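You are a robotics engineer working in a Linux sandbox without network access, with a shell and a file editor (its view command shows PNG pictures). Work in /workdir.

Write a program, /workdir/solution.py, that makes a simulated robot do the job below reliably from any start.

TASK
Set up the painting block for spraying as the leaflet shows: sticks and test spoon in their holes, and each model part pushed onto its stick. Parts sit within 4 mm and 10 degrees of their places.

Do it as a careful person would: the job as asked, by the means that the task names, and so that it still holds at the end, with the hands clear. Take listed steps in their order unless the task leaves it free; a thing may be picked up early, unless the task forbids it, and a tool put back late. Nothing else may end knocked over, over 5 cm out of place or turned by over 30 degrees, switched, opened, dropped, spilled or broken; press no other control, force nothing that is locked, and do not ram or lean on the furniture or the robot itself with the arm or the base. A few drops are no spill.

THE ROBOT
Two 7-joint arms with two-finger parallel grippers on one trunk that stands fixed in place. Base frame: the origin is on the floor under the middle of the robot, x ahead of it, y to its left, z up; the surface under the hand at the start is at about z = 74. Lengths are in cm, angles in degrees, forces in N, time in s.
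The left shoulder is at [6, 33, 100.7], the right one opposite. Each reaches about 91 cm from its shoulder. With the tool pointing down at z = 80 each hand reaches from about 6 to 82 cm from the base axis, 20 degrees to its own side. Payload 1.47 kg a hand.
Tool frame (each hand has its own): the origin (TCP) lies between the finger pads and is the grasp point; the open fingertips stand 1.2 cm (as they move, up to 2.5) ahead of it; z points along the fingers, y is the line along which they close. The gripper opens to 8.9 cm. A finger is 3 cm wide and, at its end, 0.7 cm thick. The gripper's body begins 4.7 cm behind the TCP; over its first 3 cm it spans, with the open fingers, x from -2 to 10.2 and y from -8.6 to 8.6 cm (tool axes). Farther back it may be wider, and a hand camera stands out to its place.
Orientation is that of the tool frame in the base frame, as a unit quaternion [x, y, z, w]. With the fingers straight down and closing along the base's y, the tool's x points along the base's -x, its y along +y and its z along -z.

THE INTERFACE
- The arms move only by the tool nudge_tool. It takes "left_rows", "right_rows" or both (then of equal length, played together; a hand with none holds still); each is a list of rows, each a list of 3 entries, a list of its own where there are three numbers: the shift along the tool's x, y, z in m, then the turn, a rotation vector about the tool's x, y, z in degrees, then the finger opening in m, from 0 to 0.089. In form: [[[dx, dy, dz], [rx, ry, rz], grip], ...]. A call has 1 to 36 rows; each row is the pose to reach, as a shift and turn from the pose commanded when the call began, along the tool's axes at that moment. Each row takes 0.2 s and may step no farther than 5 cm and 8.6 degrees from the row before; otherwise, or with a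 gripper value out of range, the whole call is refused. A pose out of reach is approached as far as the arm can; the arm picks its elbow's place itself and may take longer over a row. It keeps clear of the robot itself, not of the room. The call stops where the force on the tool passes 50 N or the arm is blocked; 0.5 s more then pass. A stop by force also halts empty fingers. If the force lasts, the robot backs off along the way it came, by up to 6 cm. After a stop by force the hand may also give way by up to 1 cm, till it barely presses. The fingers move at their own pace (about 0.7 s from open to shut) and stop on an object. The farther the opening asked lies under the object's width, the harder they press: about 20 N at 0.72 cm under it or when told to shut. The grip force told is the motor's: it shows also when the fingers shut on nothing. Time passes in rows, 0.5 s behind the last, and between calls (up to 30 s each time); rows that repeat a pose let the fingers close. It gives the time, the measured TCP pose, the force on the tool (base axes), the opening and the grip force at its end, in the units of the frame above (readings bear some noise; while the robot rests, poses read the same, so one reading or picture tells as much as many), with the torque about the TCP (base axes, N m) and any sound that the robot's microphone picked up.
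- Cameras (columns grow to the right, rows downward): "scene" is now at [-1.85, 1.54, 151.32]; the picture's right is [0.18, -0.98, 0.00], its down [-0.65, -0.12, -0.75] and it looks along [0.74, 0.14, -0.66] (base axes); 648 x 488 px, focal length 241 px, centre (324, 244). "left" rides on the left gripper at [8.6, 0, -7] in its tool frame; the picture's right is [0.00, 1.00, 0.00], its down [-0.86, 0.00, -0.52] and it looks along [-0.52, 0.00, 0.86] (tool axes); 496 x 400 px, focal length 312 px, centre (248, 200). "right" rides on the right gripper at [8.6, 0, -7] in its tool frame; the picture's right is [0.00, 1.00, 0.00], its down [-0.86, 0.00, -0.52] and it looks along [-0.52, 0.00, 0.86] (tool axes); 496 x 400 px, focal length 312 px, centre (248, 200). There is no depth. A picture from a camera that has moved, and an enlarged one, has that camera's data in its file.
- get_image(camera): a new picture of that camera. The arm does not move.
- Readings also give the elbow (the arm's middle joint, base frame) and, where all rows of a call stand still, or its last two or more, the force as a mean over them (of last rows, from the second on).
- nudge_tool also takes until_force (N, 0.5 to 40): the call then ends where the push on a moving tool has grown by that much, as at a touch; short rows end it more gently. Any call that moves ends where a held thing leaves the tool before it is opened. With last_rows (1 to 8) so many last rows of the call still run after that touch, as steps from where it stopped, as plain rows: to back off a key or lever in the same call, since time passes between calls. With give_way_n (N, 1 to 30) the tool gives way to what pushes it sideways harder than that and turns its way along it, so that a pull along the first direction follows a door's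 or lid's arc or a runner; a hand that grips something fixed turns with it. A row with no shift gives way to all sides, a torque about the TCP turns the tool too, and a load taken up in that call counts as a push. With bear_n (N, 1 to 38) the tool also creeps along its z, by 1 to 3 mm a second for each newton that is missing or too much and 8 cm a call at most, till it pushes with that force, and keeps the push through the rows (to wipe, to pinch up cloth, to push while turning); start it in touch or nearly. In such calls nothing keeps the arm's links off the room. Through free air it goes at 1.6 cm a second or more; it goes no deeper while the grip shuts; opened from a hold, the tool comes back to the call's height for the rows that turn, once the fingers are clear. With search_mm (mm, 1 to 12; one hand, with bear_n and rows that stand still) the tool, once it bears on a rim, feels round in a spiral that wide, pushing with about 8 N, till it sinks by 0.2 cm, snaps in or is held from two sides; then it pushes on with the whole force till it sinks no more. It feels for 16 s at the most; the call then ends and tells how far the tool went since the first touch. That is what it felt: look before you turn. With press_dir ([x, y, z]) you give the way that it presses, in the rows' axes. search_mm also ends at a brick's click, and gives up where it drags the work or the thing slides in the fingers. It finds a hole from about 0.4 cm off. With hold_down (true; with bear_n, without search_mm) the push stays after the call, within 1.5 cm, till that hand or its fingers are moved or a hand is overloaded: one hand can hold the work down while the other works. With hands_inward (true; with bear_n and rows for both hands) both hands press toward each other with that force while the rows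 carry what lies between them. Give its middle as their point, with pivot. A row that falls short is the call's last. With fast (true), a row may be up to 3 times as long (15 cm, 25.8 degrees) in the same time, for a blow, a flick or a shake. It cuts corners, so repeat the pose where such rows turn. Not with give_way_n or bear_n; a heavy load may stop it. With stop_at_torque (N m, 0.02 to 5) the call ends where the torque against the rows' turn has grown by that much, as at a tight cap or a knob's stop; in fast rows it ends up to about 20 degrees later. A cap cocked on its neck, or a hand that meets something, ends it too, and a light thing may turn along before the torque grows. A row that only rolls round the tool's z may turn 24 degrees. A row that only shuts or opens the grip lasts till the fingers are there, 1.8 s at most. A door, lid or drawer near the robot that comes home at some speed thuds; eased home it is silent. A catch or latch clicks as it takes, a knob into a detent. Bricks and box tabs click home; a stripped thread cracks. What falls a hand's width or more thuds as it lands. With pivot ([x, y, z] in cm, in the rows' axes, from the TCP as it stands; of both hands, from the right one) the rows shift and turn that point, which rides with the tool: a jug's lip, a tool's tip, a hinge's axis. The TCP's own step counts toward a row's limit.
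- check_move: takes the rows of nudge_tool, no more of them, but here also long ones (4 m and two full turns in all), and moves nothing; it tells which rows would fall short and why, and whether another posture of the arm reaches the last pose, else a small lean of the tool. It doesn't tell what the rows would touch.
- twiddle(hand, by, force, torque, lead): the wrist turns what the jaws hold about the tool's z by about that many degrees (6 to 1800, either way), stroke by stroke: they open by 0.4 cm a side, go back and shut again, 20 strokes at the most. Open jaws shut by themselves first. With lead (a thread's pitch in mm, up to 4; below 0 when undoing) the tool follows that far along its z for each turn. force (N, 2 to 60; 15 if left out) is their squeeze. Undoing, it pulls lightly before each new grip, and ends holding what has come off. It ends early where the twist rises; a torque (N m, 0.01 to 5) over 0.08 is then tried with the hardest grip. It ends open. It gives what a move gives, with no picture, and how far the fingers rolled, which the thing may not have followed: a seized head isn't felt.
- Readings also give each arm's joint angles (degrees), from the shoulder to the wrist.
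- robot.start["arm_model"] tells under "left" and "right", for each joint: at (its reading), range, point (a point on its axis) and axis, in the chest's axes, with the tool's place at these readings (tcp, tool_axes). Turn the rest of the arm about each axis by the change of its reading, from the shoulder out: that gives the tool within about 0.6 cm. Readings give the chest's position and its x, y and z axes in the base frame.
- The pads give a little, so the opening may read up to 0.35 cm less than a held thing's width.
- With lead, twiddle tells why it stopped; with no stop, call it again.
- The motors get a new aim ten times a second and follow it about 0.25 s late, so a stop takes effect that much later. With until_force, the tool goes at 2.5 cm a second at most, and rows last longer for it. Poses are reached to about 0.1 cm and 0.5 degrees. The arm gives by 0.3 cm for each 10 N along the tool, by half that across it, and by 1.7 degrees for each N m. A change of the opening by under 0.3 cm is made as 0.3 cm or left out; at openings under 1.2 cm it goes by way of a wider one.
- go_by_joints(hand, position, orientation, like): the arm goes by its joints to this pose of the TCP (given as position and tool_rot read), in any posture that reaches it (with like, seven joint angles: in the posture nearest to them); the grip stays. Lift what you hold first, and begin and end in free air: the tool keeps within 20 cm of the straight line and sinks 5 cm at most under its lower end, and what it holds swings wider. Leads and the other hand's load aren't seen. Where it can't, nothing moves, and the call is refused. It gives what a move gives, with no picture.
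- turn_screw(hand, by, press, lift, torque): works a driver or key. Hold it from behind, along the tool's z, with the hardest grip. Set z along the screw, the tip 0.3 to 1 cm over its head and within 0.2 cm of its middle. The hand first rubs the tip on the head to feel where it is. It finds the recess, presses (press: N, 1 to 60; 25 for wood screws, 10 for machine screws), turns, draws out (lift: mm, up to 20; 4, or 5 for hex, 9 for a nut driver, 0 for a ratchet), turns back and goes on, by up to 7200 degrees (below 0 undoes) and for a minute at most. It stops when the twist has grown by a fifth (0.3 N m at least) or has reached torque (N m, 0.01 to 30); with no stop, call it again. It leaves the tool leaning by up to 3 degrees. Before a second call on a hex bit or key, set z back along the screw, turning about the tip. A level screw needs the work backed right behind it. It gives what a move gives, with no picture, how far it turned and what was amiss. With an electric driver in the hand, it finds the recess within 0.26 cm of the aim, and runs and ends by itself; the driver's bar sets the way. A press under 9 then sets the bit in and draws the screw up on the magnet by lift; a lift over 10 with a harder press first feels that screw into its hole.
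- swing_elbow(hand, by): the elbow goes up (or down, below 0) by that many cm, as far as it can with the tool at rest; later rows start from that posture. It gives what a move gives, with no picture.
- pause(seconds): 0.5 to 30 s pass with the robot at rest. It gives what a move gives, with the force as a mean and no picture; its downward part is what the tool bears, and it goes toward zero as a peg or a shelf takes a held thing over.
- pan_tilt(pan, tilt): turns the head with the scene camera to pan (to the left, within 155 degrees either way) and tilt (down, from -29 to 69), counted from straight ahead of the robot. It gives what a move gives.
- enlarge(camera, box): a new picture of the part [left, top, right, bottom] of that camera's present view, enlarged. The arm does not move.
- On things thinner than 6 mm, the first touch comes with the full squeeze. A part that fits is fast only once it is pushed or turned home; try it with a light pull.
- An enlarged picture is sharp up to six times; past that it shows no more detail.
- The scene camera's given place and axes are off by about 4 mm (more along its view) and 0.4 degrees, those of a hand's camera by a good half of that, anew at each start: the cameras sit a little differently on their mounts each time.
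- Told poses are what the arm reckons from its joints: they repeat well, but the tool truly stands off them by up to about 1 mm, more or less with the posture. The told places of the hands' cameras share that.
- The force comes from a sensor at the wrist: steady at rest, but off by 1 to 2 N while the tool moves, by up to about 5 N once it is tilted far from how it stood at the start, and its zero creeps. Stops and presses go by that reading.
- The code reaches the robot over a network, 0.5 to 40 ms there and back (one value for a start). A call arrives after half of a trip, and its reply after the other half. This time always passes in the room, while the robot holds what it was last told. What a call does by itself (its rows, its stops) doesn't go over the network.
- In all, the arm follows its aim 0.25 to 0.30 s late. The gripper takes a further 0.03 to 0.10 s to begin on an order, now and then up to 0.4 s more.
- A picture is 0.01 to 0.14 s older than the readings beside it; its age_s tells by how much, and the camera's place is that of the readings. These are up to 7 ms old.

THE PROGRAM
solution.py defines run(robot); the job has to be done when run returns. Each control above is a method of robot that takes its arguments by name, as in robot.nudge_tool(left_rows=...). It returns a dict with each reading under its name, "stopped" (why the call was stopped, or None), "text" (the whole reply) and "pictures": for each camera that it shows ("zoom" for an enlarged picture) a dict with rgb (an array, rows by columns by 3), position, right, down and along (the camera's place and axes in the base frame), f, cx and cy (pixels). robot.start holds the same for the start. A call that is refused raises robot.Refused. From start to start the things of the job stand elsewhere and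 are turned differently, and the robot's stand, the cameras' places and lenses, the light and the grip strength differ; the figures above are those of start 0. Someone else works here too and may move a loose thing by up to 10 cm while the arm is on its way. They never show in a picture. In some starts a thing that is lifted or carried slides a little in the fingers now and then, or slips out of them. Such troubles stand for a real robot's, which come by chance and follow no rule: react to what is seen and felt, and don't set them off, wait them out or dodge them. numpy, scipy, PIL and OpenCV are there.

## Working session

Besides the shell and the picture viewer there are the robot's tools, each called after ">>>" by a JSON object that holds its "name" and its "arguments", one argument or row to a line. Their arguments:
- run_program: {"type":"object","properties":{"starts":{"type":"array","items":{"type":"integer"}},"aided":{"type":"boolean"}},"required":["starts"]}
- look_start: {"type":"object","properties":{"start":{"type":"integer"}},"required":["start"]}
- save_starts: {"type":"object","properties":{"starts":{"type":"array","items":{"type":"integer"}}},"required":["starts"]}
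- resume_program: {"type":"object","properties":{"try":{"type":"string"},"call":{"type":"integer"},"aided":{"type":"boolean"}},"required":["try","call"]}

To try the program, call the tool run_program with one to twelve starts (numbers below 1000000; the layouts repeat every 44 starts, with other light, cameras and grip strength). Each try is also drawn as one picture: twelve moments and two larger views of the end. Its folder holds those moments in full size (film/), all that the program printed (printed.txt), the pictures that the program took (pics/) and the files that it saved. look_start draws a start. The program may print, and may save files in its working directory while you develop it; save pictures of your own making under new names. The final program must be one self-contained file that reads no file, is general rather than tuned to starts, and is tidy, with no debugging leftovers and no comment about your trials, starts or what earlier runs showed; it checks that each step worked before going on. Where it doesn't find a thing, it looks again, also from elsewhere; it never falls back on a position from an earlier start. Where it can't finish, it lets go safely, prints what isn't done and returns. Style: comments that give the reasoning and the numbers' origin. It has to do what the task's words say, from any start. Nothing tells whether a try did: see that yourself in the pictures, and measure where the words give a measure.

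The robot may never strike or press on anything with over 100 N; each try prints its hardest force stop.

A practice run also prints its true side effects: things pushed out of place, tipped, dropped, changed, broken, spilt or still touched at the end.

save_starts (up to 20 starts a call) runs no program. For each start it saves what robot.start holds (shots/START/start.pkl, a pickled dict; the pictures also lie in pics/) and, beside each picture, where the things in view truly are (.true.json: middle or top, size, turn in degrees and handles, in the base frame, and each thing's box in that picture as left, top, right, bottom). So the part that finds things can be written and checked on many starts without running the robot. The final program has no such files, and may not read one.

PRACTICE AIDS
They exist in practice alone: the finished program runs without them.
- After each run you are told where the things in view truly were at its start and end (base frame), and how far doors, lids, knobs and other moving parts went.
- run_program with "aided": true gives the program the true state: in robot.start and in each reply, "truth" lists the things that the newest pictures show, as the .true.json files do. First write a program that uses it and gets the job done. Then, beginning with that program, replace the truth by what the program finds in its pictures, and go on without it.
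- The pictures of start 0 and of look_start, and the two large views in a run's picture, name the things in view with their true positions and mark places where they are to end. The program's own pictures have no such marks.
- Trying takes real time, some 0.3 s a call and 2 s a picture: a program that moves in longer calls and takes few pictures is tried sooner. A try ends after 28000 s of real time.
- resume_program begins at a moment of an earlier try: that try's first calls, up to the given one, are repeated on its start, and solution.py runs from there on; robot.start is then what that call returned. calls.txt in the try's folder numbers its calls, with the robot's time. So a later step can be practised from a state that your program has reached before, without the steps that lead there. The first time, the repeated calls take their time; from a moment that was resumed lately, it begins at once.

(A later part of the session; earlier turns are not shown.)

View /workdir/dev/endmont.png

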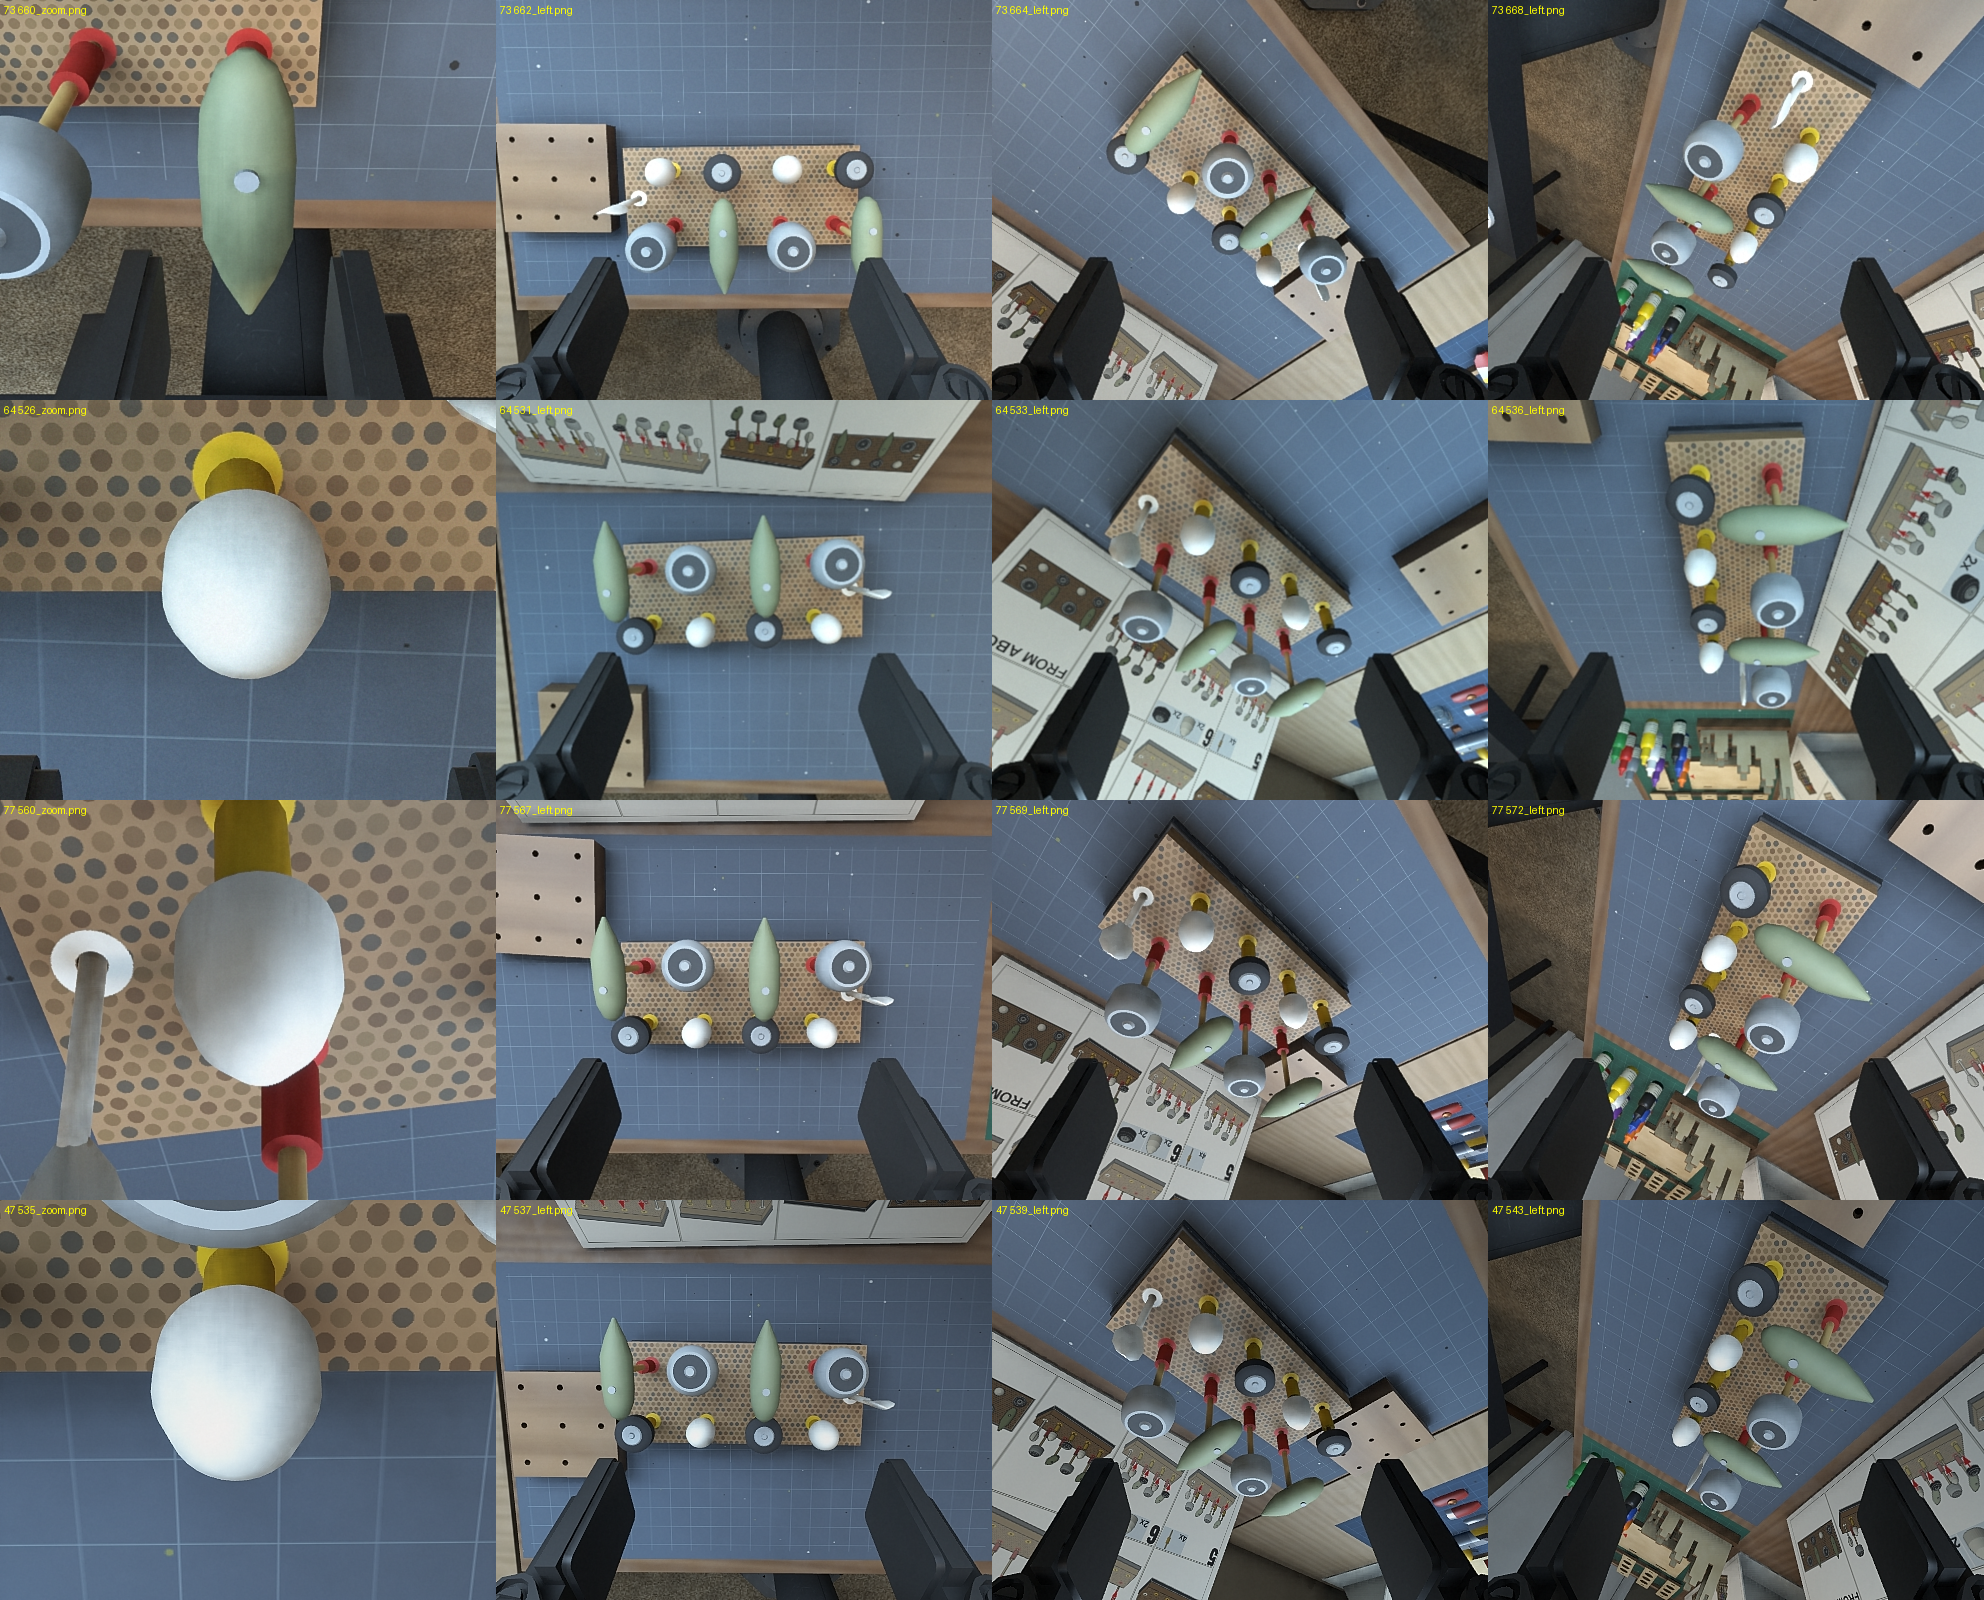

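```bash
cd /workdir; head -c 1500 runs/032_start73/calls.txt; echo; cat dev/mm.py; ls runs/032_start73/pics | grep png | tr '\n' ' '
```

```text
1 3.5 s go_by_joints
2 7.1 s go_by_joints
3 8.2 s pan_tilt
4 8.2 s get_image
5 8.3 s enlarge
6 13.7 s nudge_tool
7 15.1 s go_by_joints
8 15.1 s get_image
9 20.0 s nudge_tool
10 21.0 s nudge_tool
11 22.4 s go_by_joints
12 22.4 s get_image
13 27.3 s nudge_tool
14 30.9 s nudge_tool
15 32.4 s go_by_joints
16 32.4 s get_image
17 37.8 s nudge_tool
18 39.4 s go_by_joints
19 43.4 s nudge_tool
20 45.0 s go_by_joints
21 45.1 s get_image
22 49.8 s nudge_tool
23 49.8 s get_image
24 54.5 s nudge_tool
25 58.3 s nudge_tool
26 58.3 s get_image
27 63.8 s nudge_tool
28 65.5 s go_by_joints
29 66.5 s pan_tilt
30 66.5 s get_image
31 66.6 s enlarge
32 100.0 s nudge_tool
33 100.0 s get_image
34 100.2 s enlarge
35 102.3 s nudge_tool
36 103.1 s nudge_tool
37 103.1 s enlarge
38 107.6 s nudge_tool
39 108.8 s nudge_tool
40 110.2 s nudge_tool
41 112.0 s nudge_tool
42 116.8 s nudge_tool
43 118.4 s nudge_tool
44 120.2 s go_by_joints
45 120.3 s get_image
46 120.4 s enlarge
47 122.0 s nudge_tool
48 123.7 s nudge_tool
49 123.8 s enlarge
50 123.8 s enlarge
51 126.0 s nudge_tool
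52 131.7 s nudge_tool
53 132.5 s nudge_tool
54 133.6 s nudge_tool
55 135.0 s nudge_tool
56 136.1 s nudge_tool
57 137.2 s nudge_tool
58 137.2 s enlarge
59 142.5 s nudge_tool
60 142.5 s get_image
61 142.6 s enlarge
62 144.1 s nudge_tool
63 145.0 s nudge_tool
64 145.0 s enlarge
65 148.9 s nudge_tool
66 150.0 s nudge_tool
67 151.4 s nudge_tool
68 153.3 s nudge_tool
69 156.2 s nudge_tool
70 156.2 s get_image
71 156.4 s enlarge
72 158.0 s nud
import sys,glob
from PIL import Image, ImageDraw
d=sys.argv[1]; ns=sys.argv[2:]
W,H=400,322; C=5
im=Image.new('RGB',(W*C,H*((len(ns)+C-1)//C))); dr=ImageDraw.Draw(im)
for i,n in enumerate(ns):
    f=glob.glob(f'/workdir/runs/{d}/pics/{int(n):03d}_*.png')[0]
    a=Image.open(f).convert('RGB'); a.thumbnail((W,H)); im.paste(a,((i%C)*W,(i//C)*H)); dr.text(((i%C)*W+4,(i//C)*H+4),f.split('/')[-1],fill=(255,255,0))
im.save('/workdir/dev/m.png')
000_left.png 000_right.png 000_scene.png 005_scene.png 006_zoom.png 010_right.png 015_right.png 021_right.png 028_left.png 031_left.png 035_left.png 040_scene.png 041_zoom.png 044_left.png 045_zoom.png 048_zoom.png 058_left.png 059_zoom.png 063_zoom.png 064_zoom.png 073_zoom.png 076_left.png 077_zoom.png 080_zoom.png 087_left.png 088_zoom.png 092_zoom.png 093_zoom.png 100_zoom.png 102_left.png 103_zoom.png 107_zoom.png 108_zoom.png 118_zoom.png 122_left.png 123_zoom.png 126_zoom.png 134_left.png 135_zoom.png 138_zoom.png 139_zoom.png 148_zoom.png 152_left.png 153_zoom.png 156_zoom.png 163_left.png 164_zoom.png 167_zoom.png 168_zoom.png 177_zoom.png 180_zoom.png 184_zoom.png 190_left.png 191_zoom.png 192_zoom.png 196_zoom.png 197_zoom.png 202_zoom.png 204_left.png 205_zoom.png 206_zoom.png 210_zoom.png 211_zoom.png 216_zoom.png 218_left.png 219_zoom.png 220_zoom.png 224_zoom.png 225_zoom.png 230_zoom.png 232_left.png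 233_zoom.png 234_zoom.png 238_zoom.png 239_zoom.png 247_zoom.png 252_zoom.png 255_zoom.png 264_right.png 265_zoom.png 266_zoom.png 269_zoom.png 270_zoom.png 279_zoom.png 282_zoom.png 285_zoom.png 291_right.png 292_zoom.png 293_zoom.png 296_zoom.png 297_zoom.png 306_zoom.png 309_zoom.png 312_zoom.png 320_right.png 321_zoom.png 322_zoom.png 325_zoom.png 326_zoom.png 335_zoom.png 339_left.png 340_zoom.png 343_zoom.png 352_left.png 353_zoom.png 356_zoom.png 357_zoom.png 365_zoom.png 369_left.png 370_zoom.png 373_zoom.png 379_left.png 380_zoom.png 383_zoom.png 384_zoom.png 393_zoom.png 395_left.png 396_zoom.png 399_zoom.png 405_left.png 406_zoom.png 409_zoom.png 410_zoom.png 419_zoom.png 421_left.png 422_zoom.png 425_zoom.png 431_left.png 432_zoom.png 436_zoom.png 437_zoom.png 445_zoom.png 447_left.png 448_zoom.png 451_zoom.png 457_left.png 458_zoom.png 462_zoom.png 463_zoom.png 471_zoom.png 473_zoom.png 476_zoom.png 482_left.png 483_zoom.png 484_zoom.png 488_zoom.png 489_zoom.png 498_zoom.png 500_zoom.png 503_zoom.png 509_left.png 510_zoom.png 511_zoom.png 514_zoom.png 515_zoom.png 525_zoom.png 527_zoom.png 530_zoom.png 536_left.png 537_zoom.png 538_zoom.png 541_zoom.png 542_zoom.png 552_zoom.png 554_zoom.png 557_zoom.png 563_scene.png 564_zoom.png 565_scene.png 566_zoom.png 568_zoom.png 570_zoom.png 573_zoom.png 577_zoom.png 580_zoom.png 587_left.png 588_zoom.png 589_zoom.png 592_zoom.png 593_zoom.png 602_zoom.png 604_left.png 606_left.png 609_left.png 612_left.png 613_zoom.png 616_zoom.png 624_zoom.png 626_left.png 627_zoom.png 630_zoom.png 638_zoom.png 640_left.png 642_left.png 645_left.png 648_left.png 649_zoom.png 652_zoom.png 660_zoom.png 662_left.png 664_left.png 668_left.png 
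```

```bash
cd /workdir; ls dev/src; cat dev/src/8*.py dev/src/9*.py
```

```text
10_shapes.py
20_vision.py
30_find.py
40_room.py
50_arm.py
60_plan.py
70_bench.py
80_job.py


# ------------------------------------------------------------------- the job

AWKWARD = 9  # a plan that costs more leaves under 4 mm of room, or has the arm near a limit
MOST_TROUBLES = 34  # two for each thing
MOST_DRAGS = 8  # for each kind; what hasn't come free by then won't
DETOUR = 4  # what setting a thing down and taking it anew counts for
WELL_WITHIN = .75  # the share of the task's 4 mm that may be used up: a measurement is good to 1 mm
# Where to try after meeting a rim: (toward the camera, sideways). Holes catch from 1.7 mm off.
PROBES = ((0, 0), (0, 0), (.2, 0), (-.2, 0), (0, .2), (0, -.2))
# The fits are loose, so a hand that has no room to follow a thing home may let it slide the rest:
# the shares of the depth that may be left, and their costs.
SLIDES, SLIDE_COSTS = np.array([0, .3, .55]), (0, 3, 5)


class Job(Bench):

    def __init__(self, robot):
        super().__init__(robot)
        self.troubles, self.drags, self.put_aways = 0, Counter(), Counter()
        self.prepared = False
        self.sure = False  # whether all has gone as planned since the bench was last looked over

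    # Handling

    def approach(self, plan):
        """Brings the hand to just over a thing; returns the plan's first tool pose as the thing now stands."""
        arm, thing, kind, slot = plan.arm, plan.thing, plan.thing.kind, self.slot_of(plan.thing)
        tool = inverse(thing.pose) @ plan.pick

        def confirm(reach):
            self.locate(arm, thing, reach)
            if length(origin(thing.pose @ tool) - origin(plan.pick)) > 1:
                raise Trouble(f'the {kind.name} is not quite where it was')

        self.take_turn(arm)
        arm.opening = plan.opening
        self.go_over(arm, plan.pick, kind.solids, thing.pose, self.screens(thing))
        if slot:
            self.check_fixture(arm, slot.fixture)
        confirm(1.6)
        arm.reach(arm.overhead(thing.pose @ tool))
        overlap = apply(thing.pose, kind.points)[:, 2].max() - apply(plan.pick, arm.outer_points())[:, 2].min()
        arm.reach(shift((max(overlap, 2.2) + 1) * Z) @ thing.pose @ tool, 2.5)
        confirm(.6)
        return thing.pose @ tool

    def grasp(self, plan):
        arm, thing, target = plan.arm, plan.thing, self.approach(plan)
        arm.line(target, .4, until_force=6)
        if length(origin(arm.pose) - origin(target)) > .35:
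            arm.give_up(target, f'the fingers stopped short of the {thing.kind.name}')
        arm.set_fingers(0)
        width = arm.width
        if abs(width - plan.hold.width) > PADS_GIVE:
            arm.set_fingers(plan.opening)
            self.forget(thing)
            arm.give_up(target, f'the fingers closed to {width} cm instead of on the {thing.kind.name}')
        arm.load, arm.hold, arm.grip = thing, plan.hold, inverse(arm.pose) @ thing.pose
        self.take_out(thing)

    def carry(self, plan):
        out = plan.thing.pose[:3, 2] if self.slot_of(plan.thing) else Z
        self.grasp(plan)
        plan.arm.reach(shift(STRAIGHT_LIFT * out) @ plan.arm.pose, 1.0)
        self.deliver(plan.arm, plan.place)

    def drag(self, plan):
        arm, thing, way = plan.arm, plan.thing, origin(plan.place) - origin(plan.pick)
        self.drags[thing.kind] += 1
        arm.line(shift(-.4 * Z) @ self.approach(plan), .2, until_force=3)
        touch = shift(-.12 * Z) @ arm.pose  # the arm gives that much under 4 N
        arm.line(touch)
        arm.line(shift(way) @ touch, .4, until_force=9)
        self.forget(thing)
        thing.pose = shift((origin(arm.pose) - origin(touch)) / 2) @ thing.pose  # it may have slid or rolled
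        arm.reach(shift(STRAIGHT_LIFT * Z) @ arm.pose, 1.0)
        self.examine(thing)

    def deliver(self, arm, place):
        slot = self.slot_at(arm.load.kind, place @ arm.grip)
        if slot:
            self.mount(arm, place, slot)
        else:
            self.set_down(arm, place)

    @staticmethod
    def aim(arm, place, goal, height=0.0):
        """The tool pose like `place` that has the held thing `height` over a goal pose."""
        spin = 0 if arm.load.kind.keyed else yaw_of(inverse(goal) @ place @ arm.grip)
        return shift(height * Z) @ goal @ turn(Z, spin) @ inverse(arm.grip)

    def mount(self, arm, place, slot):
        """Brings the held thing into its hole or onto its stick. Thing and target are measured
        by the same camera just before, so that its errors cancel."""
        name, stick, across = arm.load.kind.name, slot.stick(), place[:3, 1] * [1, 1, 0]
        planned = (place @ arm.grip - slot.goal())[2, 3]
        slide = min(SLIDES * slot.depth, key=lambda height: abs(height - planned))

        def tool(height):
            return self.aim(arm, place, slot.goal(), height)

        views = []
        for forth, aside in PROBES:
            target = (stick.kind.solids, stick.pose) if stick else (slot.marks, slot.fixture.pose)
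            self.go_over(arm, tool(0), *target, self.screens(stick))
            self.check_fixture(arm, slot.fixture)
            if stick:
                self.locate(arm, stick)
            views = self.check_grip(arm, *views)
            if np.isinf(arm.effort(tool(slide)[None], arm.hold.opening(RELEASE_SLACK), self.obstacles(), 0)):
                raise Trouble(f'as the {name} now sits in the fingers, they have no room')
            arm.reach(arm.overhead(tool(0)))
            arm.reach(tool(slot.depth + 1), 2.0)
            if stick:
                self.locate(arm, stick)
            else:
                self.check_hole(arm, slot)
            self.check_grip(arm, *views)
            probe = shift(forth * np.cross(Z, across) + aside * across)
            if not arm.line(probe @ tool(slot.depth + .7), .3, until_force=5):
                arm.line(probe @ tool(slide or -.8), .15, until_force=5)
            short = arm.pose[2, 3] - tool(0)[2, 3]
            if slot.depth - short > min(.7, (slot.depth - slide) / 2):  # well past the rim
                return self.seat(arm, slot, probe, slide)
            # The rim's height is known, so the touch tells how low the thing hangs in the fingers.
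            arm.grip = inverse(arm.pose) @ shift((slot.depth - short) * Z) @ arm.pose @ arm.grip
            arm.reach(shift(STRAIGHT_LIFT * Z) @ arm.pose, 1.0)
            self.go_over_mat(arm)
            views = self.check_grip(arm)
        arm.give_up(place, f'the {name} stops on the rim')

    def seat(self, arm, slot, probe=np.eye(4), slide=0):
        """Sets the held thing upright, pushes it home and lets it go."""
        home = probe @ self.aim(arm, arm.pose, slot.ideal())
        short = arm.pose[2, 3] - home[2, 3]
        ways = slot.rocking(arm.pose @ arm.grip)
        for way in ways:
            arm.line(shift(way + short * Z) @ home, .1, until_force=6)
        if not slide and arm.pose[2, 3] - home[2, 3] > .15:
            arm.line(shift(ways[-1] - .8 * Z) @ home, .15, until_force=9)
        slot.thing = arm.load
        self.check_release(arm, self.let_go(arm))

    def set_down(self, arm, place):
        """Lowers the held thing until it touches the table."""
        kind, goal = arm.load.kind, place @ arm.grip
        steady = kind in PARTS and stands(arm.load.pose) and stands(goal)
        arm.travel(arm.overhead(place), self.obstacles())
        self.check_grip(arm)
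        arm.reach(shift(3.5 * Z) @ goal @ inverse(arm.grip), 2.5)
        arm.line(shift(-.6 * Z) @ goal @ inverse(arm.grip), .25, until_force=4)
        thing = self.let_go(arm)
        if steady:
            thing.pose = upright(*origin(thing.pose)[:2], TABLE, yaw_of(thing.pose))
            self.check_release(arm, thing)
        else:
            self.forget(thing)
            self.examine(thing)

    @staticmethod
    def let_go(arm):
        thing, arm.load = arm.load, None
        thing.pose = arm.pose @ arm.grip
        arm.set_fingers(arm.hold.opening(RELEASE_SLACK))
        arm.reach(shift(STRAIGHT_LIFT * Z) @ arm.pose, 1.0)
        return thing

    def check_release(self, arm, thing):
        self.go_over(arm, arm.pose, thing.kind.solids, thing.pose, self.screens(thing))
        self.locate(arm, thing)

    # Planning

    def cheapest(self, things, goals, limit=np.inf, extra=0):
        """The best plan to bring one of the things to one of the goal poses, each with its `extra` cost."""
        best = NO_PLAN
        for thing in things:
            plan, = plan_moves(self.arms, [thing], goals, self.obstacles(thing), min(limit, best.cost), extra)
            best = plan if plan.arm else best
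        return best

    def stopovers(self, thing, stance=np.eye(4)):
        """The thing as it could wait in a stance: on the mat or, if it can't stand alone, in a hole."""
        kind = thing.kind
        if kind in PARTS or not stands(stance):
            spots = self.free_spots(thing)
        else:
            spots = [origin(slot.ideal()) for slot in self.open_slots(kind)
                     if slot.fixture is self.stand or slot.kind is kind]
        yaws = range(0, 360, 360 if kind.on_end(stance) else 30)
        return [Thing(kind, upright(*spot, yaw) @ stance) for spot in spots for yaw in yaws]

    def plan_relay(self, things, goals, limit=np.inf, extra=0, stance=np.eye(4)):
        """The first of two moves by way of a stopover, with the cost of both."""
        waits = self.stopovers(things[0], stance)
        seconds = plan_moves(self.arms, waits, goals, self.obstacles(things[0]), limit - DETOUR, extra)
        seconds = [plan for plan in seconds if plan.arm]
        onward = [plan.cost + DETOUR for plan in seconds for _ in alike(plan.thing)]
        return self.cheapest(things, all_alike([plan.thing for plan in seconds]), limit, np.array(onward))

    def plan_righting(self, thing):
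        """Yields moves toward standing a fallen thing up, the most direct first. The hand can tip it by about
        100 degrees at a time, and may let a part go at half the lean from which it would right itself."""
        kind, lean = thing.kind, lean_of(thing.pose)
        stages, resting = [all_alike(self.stopovers(thing))[::2]], kind.flat_stances[1] @ inverse(unrolled(thing))
        if kind in PARTS:
            leans = turn(X, (-14, 14)) if kind is TANK else turn(Y, (-25, 25))
            stages = [(stages[0] @ leans[:, None]).reshape(-1, 4, 4)] if lean < 135 else []
            stages.append(all_alike([wait for stance in kind.stances[1:] if 50 < lean - lean_of(stance) < 100
                                     for wait in self.stopovers(thing, stance)]))
            resting = thing.pose
        resting = kind.settled(shift(-Thing(kind, resting).middle()) @ resting, 0)
        for goals in stages:
            yield self.cheapest([thing], goals)
        for goals in stages:
            yield self.plan_relay([thing], goals, stance=resting)
        yield from self.plan_freeing(thing)

    def plan_aside(self, part, point, distance):
        """The best plan to set a standing part down more than `distance` from a point."""
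        waits = [wait for wait in self.stopovers(part) if length(wait.middle() - point) > distance]
        return self.cheapest([part], all_alike(waits))

    def plan_clearing(self, thing):
        """Yields moves for a part that is on a fixture, or that the things on the block would later wall in."""
        now = self.cheapest([thing], alike(thing))
        later, = plan_moves(self.arms, [thing], alike(thing), self.obstacles(thing) + self.obstacles_to_come())
        if not now.arm:
            yield from self.plan_freeing(thing)
        elif thing.pose[2, 3] > TABLE + 1 or later.cost > max(AWKWARD, now.cost + 5):
            yield self.plan_aside(thing, thing.middle(), 2)

    def plan_freeing(self, thing):
        """Yields moves that give the fingers more room at a thing: of its neighbours, or by dragging it."""
        near = thing.kind.size / 2 + 4
        for other in self.loose():
            if other is not thing and stands(other.pose) and length(other.middle() - thing.middle()) < near:
                yield self.plan_aside(other, thing.middle(), near + 1)
        ways, gains = self.ways_out(thing)
        if stands(thing.pose):  # to where a hand can take it
            ways = ways[:, 2:][np.isfinite(gains[:, 2:])]
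            ends = [Thing(thing.kind, shift(way) @ thing.pose) for way in ways]
            plans = plan_moves(self.arms, ends, all_alike(self.stopovers(thing))[::3], self.obstacles(thing))
            options = [(way, plan.cost + length(way) / 4) for way, plan in zip(ways, plans) if plan.arm]
        else:
            options = [(line[gain.argmax()], -2 * gain.max()) for line, gain in zip(ways, gains) if gain.max() > .5]
        if self.drags[thing.kind] < MOST_DRAGS:
            yield plan_drags(self.arms, thing, options, self.obstacles(thing))

    # Steps

    def tidy(self):
        """Finds what is missing, stands up what has fallen, and moves what is in the way.
        Returns whether anything was moved."""
        for moves in range(8):
            self.seek()
            ways = [self.plan_clearing(thing) if stands(thing.pose) else self.plan_righting(thing)
                    for thing in self.loose()]
            plan = next((plan for plan in itertools.chain(*ways) if plan.arm), None)
            if not plan:
                return moves > 0
            (self.carry if plan.hold else self.drag)(plan)
        return True

    def make_room(self, guest):
        """Takes a part off the block again if it keeps the hands from the place of another thing.
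        The next round puts it back."""
        parts = [slot.thing for slot in self.block.slots if slot.under and slot.thing]
        for part in [None] + sorted(parts, key=lambda part: length(part.middle() - guest.middle()))[:3]:
            if plan_moves(self.arms, [guest], alike(guest), self.obstacles(guest, part))[0].arm:
                plan = self.plan_aside(part, part.middle(), 0) if part else NO_PLAN
                if plan.arm:
                    self.carry(plan)
                return

    def fill(self, slot):
        """Puts a thing into a slot, if there is one and a way for it."""
        if not self.unplaced(slot.kind):
            self.tidy()
        things = self.unplaced(slot.kind)
        if slot.thing or not things or (slot.under and not slot.stick()):
            return
        ends = [Thing(slot.kind, shift(height * Z) @ slot.goal()) for height in SLIDES * slot.depth]
        goals, extra = all_alike(ends), np.repeat(SLIDE_COSTS, len(alike(ends[0])))
        extra *= 10 if slot.kind is SPOON else 1  # nothing keeps it from twisting as it slides
        self.make_room(ends[-1])
        plan = self.cheapest(things, goals, extra=extra)
        if plan.cost > AWKWARD:
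            relay = self.plan_relay(things, goals, plan.cost, extra)
            if relay.arm:
                self.carry(relay)
                plan = self.cheapest([relay.thing], goals, extra=extra)
        if plan.arm:
            self.carry(plan)
        elif self.tidy():
            raise Trouble(f'there was no way yet to bring a {slot.kind.name} to its place')

    def finish(self, slot):
        """Fills a slot and, if need be, takes hold of its thing again to set it straight."""
        if not slot.thing:
            self.fill(slot)
        for _ in range(2):
            if WELL_WITHIN < slot.miss() < np.inf:
                if slot.miss() > 1:
                    self.make_room(slot.thing)
                plan = self.cheapest([slot.thing], alike(slot.thing))
                if plan.arm:
                    self.grasp(plan)
                    self.seat(plan.arm, slot)

    def put_away(self, arm):
        """Empties a hand: at a stopover or, failing that, straight down onto a free spot."""
        if arm.load and not arm.holds():
            self.forget(arm.load)
            arm.load = None
        if not arm.load:
            return
        self.put_aways[arm.load] += 1
        hopeless = self.put_aways[arm.load] > 3 and arm.load.kind not in PARTS  # it won't go into a hole like this
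        for stance in arm.load.kind.flat_stances[hopeless:]:
            goals = all_alike(self.stopovers(arm.load, stance))
            cost, = tool_costs(arm, goals, arm.grip[None], arm.hold.opening(RELEASE_SLACK), self.obstacles())
            if np.isfinite(cost).any():
                return self.deliver(arm, goals[cost.argmin()] @ inverse(arm.grip))
        held = Thing(arm.load.kind, arm.pose @ arm.grip)
        spot, *_ = self.free_spots(arm.load) + [HANDY]
        self.set_down(arm, held.kind.settled(shift(spot - held.bulk()) @ held.pose, TABLE) @ inverse(arm.grip))

    def restore(self):
        for arm in self.arms:
            self.put_away(arm)
        if self.prepared:
            self.survey()
        else:
            self.prepare()
        self.prepared = self.sure = True
        self.tidy()

    def persist(self, step, *arguments):
        """Tries a step a few times, putting the bench in order after each trouble."""
        for _ in range(5):
            try:
                if not self.sure:
                    self.restore()
                return step(*arguments)
            except (Trouble, self.robot.Refused) as trouble:
                print(f'Trouble: {trouble}.')
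                self.sure = False
                self.troubles += 1
            if self.troubles > MOST_TROUBLES:
                raise Trouble('too much has gone wrong')
        if not self.prepared:
            raise Trouble('the work could not be found')

    def work(self):
        for _ in range(3):
            for slot in self.block.slots:
                self.persist(self.finish, slot)
            self.persist(self.inspect)
            if all(slot.miss() <= WELL_WITHIN for slot in self.block.slots):
                break

    def withdraw(self):
        """Leaves the hands empty and clear, however the work went."""
        for arm in self.arms * 2:
            try:
                self.put_away(arm)
                arm.park(self.obstacles() if self.prepared else None)
            except (Trouble, self.robot.Refused) as trouble:
                print(f'Trouble: {trouble}.')


def run(robot):
    job = Job(robot)
    try:
        job.work()
    except Trouble as trouble:
        print(f'Giving up: {trouble}.')
    finally:
        job.withdraw()
    undone = [str(slot) for slot in job.block.slots if slot.miss() > 1]
    print('Not in place: ' + ', '.join(undone) + '.' if undone else 'Everything is in its place.')cat: 'dev/src/9*.py': No such file or directory
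```

```bash
cd /workdir; python3 dev/mm.py 032_start73 552 554 557 564 566 568 570 573 577 580 587 602 604 612 613 616 624 626 627 638 640 648 649 652 660; sed -n 505,620p runs/032_start73/calls.txt | tr '\n' ';'
```

```text
505 827.5 s enlarge;506 834.8 s nudge_tool;507 834.8 s enlarge;508 835.6 s nudge_tool;509 837.4 s nudge_tool;510 837.4 s enlarge;511 839.8 s nudge_tool;512 841.1 s nudge_tool;513 842.5 s nudge_tool;514 844.7 s nudge_tool;515 850.4 s nudge_tool;516 850.5 s get_image;517 850.5 s enlarge;518 850.7 s get_image;519 850.8 s enlarge;520 858.8 s nudge_tool;521 858.8 s enlarge;522 863.7 s nudge_tool;523 863.7 s enlarge;524 868.5 s nudge_tool;525 871.6 s nudge_tool;526 871.6 s enlarge;527 883.1 s nudge_tool;528 884.5 s nudge_tool;529 890.7 s nudge_tool;530 890.7 s enlarge;531 891.5 s nudge_tool;532 893.1 s nudge_tool;533 893.1 s enlarge;534 895.8 s nudge_tool;535 897.1 s nudge_tool;536 898.5 s nudge_tool;537 900.6 s nudge_tool;538 904.6 s nudge_tool;539 904.6 s get_image;540 904.8 s enlarge;541 905.5 s enlarge;542 906.9 s nudge_tool;543 908.0 s nudge_tool;544 908.0 s enlarge;545 908.8 s enlarge;546 910.9 s nudge_tool;547 915.3 s nudge_tool;548 916.3 s nudge_tool;549 917.2 s nudge_tool;550 918.4 s nudge_tool;551 919.8 s nudge_tool;552 921.0 s nudge_tool;553 922.1 s nudge_tool;554 922.2 s enlarge;555 925.1 s nudge_tool;556 925.1 s get_image;557 930.1 s nudge_tool;558 930.1 s get_image;559 935.0 s nudge_tool;560 938.8 s nudge_tool;561 938.8 s get_image;562 956.1 s nudge_tool;563 956.1 s get_image;564 956.2 s enlarge;565 957.4 s nudge_tool;566 958.1 s nudge_tool;567 958.1 s enlarge;568 960.7 s nudge_tool;569 961.8 s nudge_tool;570 963.6 s nudge_tool;571 965.1 s nudge_tool;572 966.3 s nudge_tool;573 967.6 s nudge_tool;574 968.9 s nudge_tool;575 968.9 s enlarge;576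 973.1 s nudge_tool;577 973.1 s get_image;578 973.2 s enlarge;579 974.3 s nudge_tool;580 975.1 s nudge_tool;581 975.1 s enlarge;582 977.8 s nudge_tool;583 979.5 s nudge_tool;584 980.2 s nudge_tool;585 981.8 s nudge_tool;586 982.9 s nudge_tool;587 984.3 s nudge_tool;588 985.5 s nudge_tool;589 985.5 s enlarge;590 989.8 s nudge_tool;591 989.8 s get_image;592 994.9 s nudge_tool;593 994.9 s get_image;594 999.8 s nudge_tool;595 1003.5 s nudge_tool;596 1003.5 s get_image;597 1019.5 s nudge_tool;598 1019.5 s get_image;599 1019.6 s enlarge;600 1020.8 s nudge_tool;601 1021.5 s nudge_tool;602 1021.6 s enlarge;603 1024.6 s nudge_tool;604 1025.7 s nudge_tool;605 1027.5 s nudge_tool;606 1029.2 s nudge_tool;607 1030.4 s nudge_tool;608 1031.8 s nudge_tool;609 1033.3 s nudge_tool;610 1033.4 s enlarge;611 1037.3 s nudge_tool;612 1037.4 s get_image;613 1042.9 s nudge_tool;614 1042.9 s get_image;615 1048.2 s nudge_tool;616 1051.9 s nudge_tool;617 1053.4 s go_by_joints;618 1053.4 s get_image;619 1075.0 s nudge_tool;620 1076.3 s go_by_joints;
```

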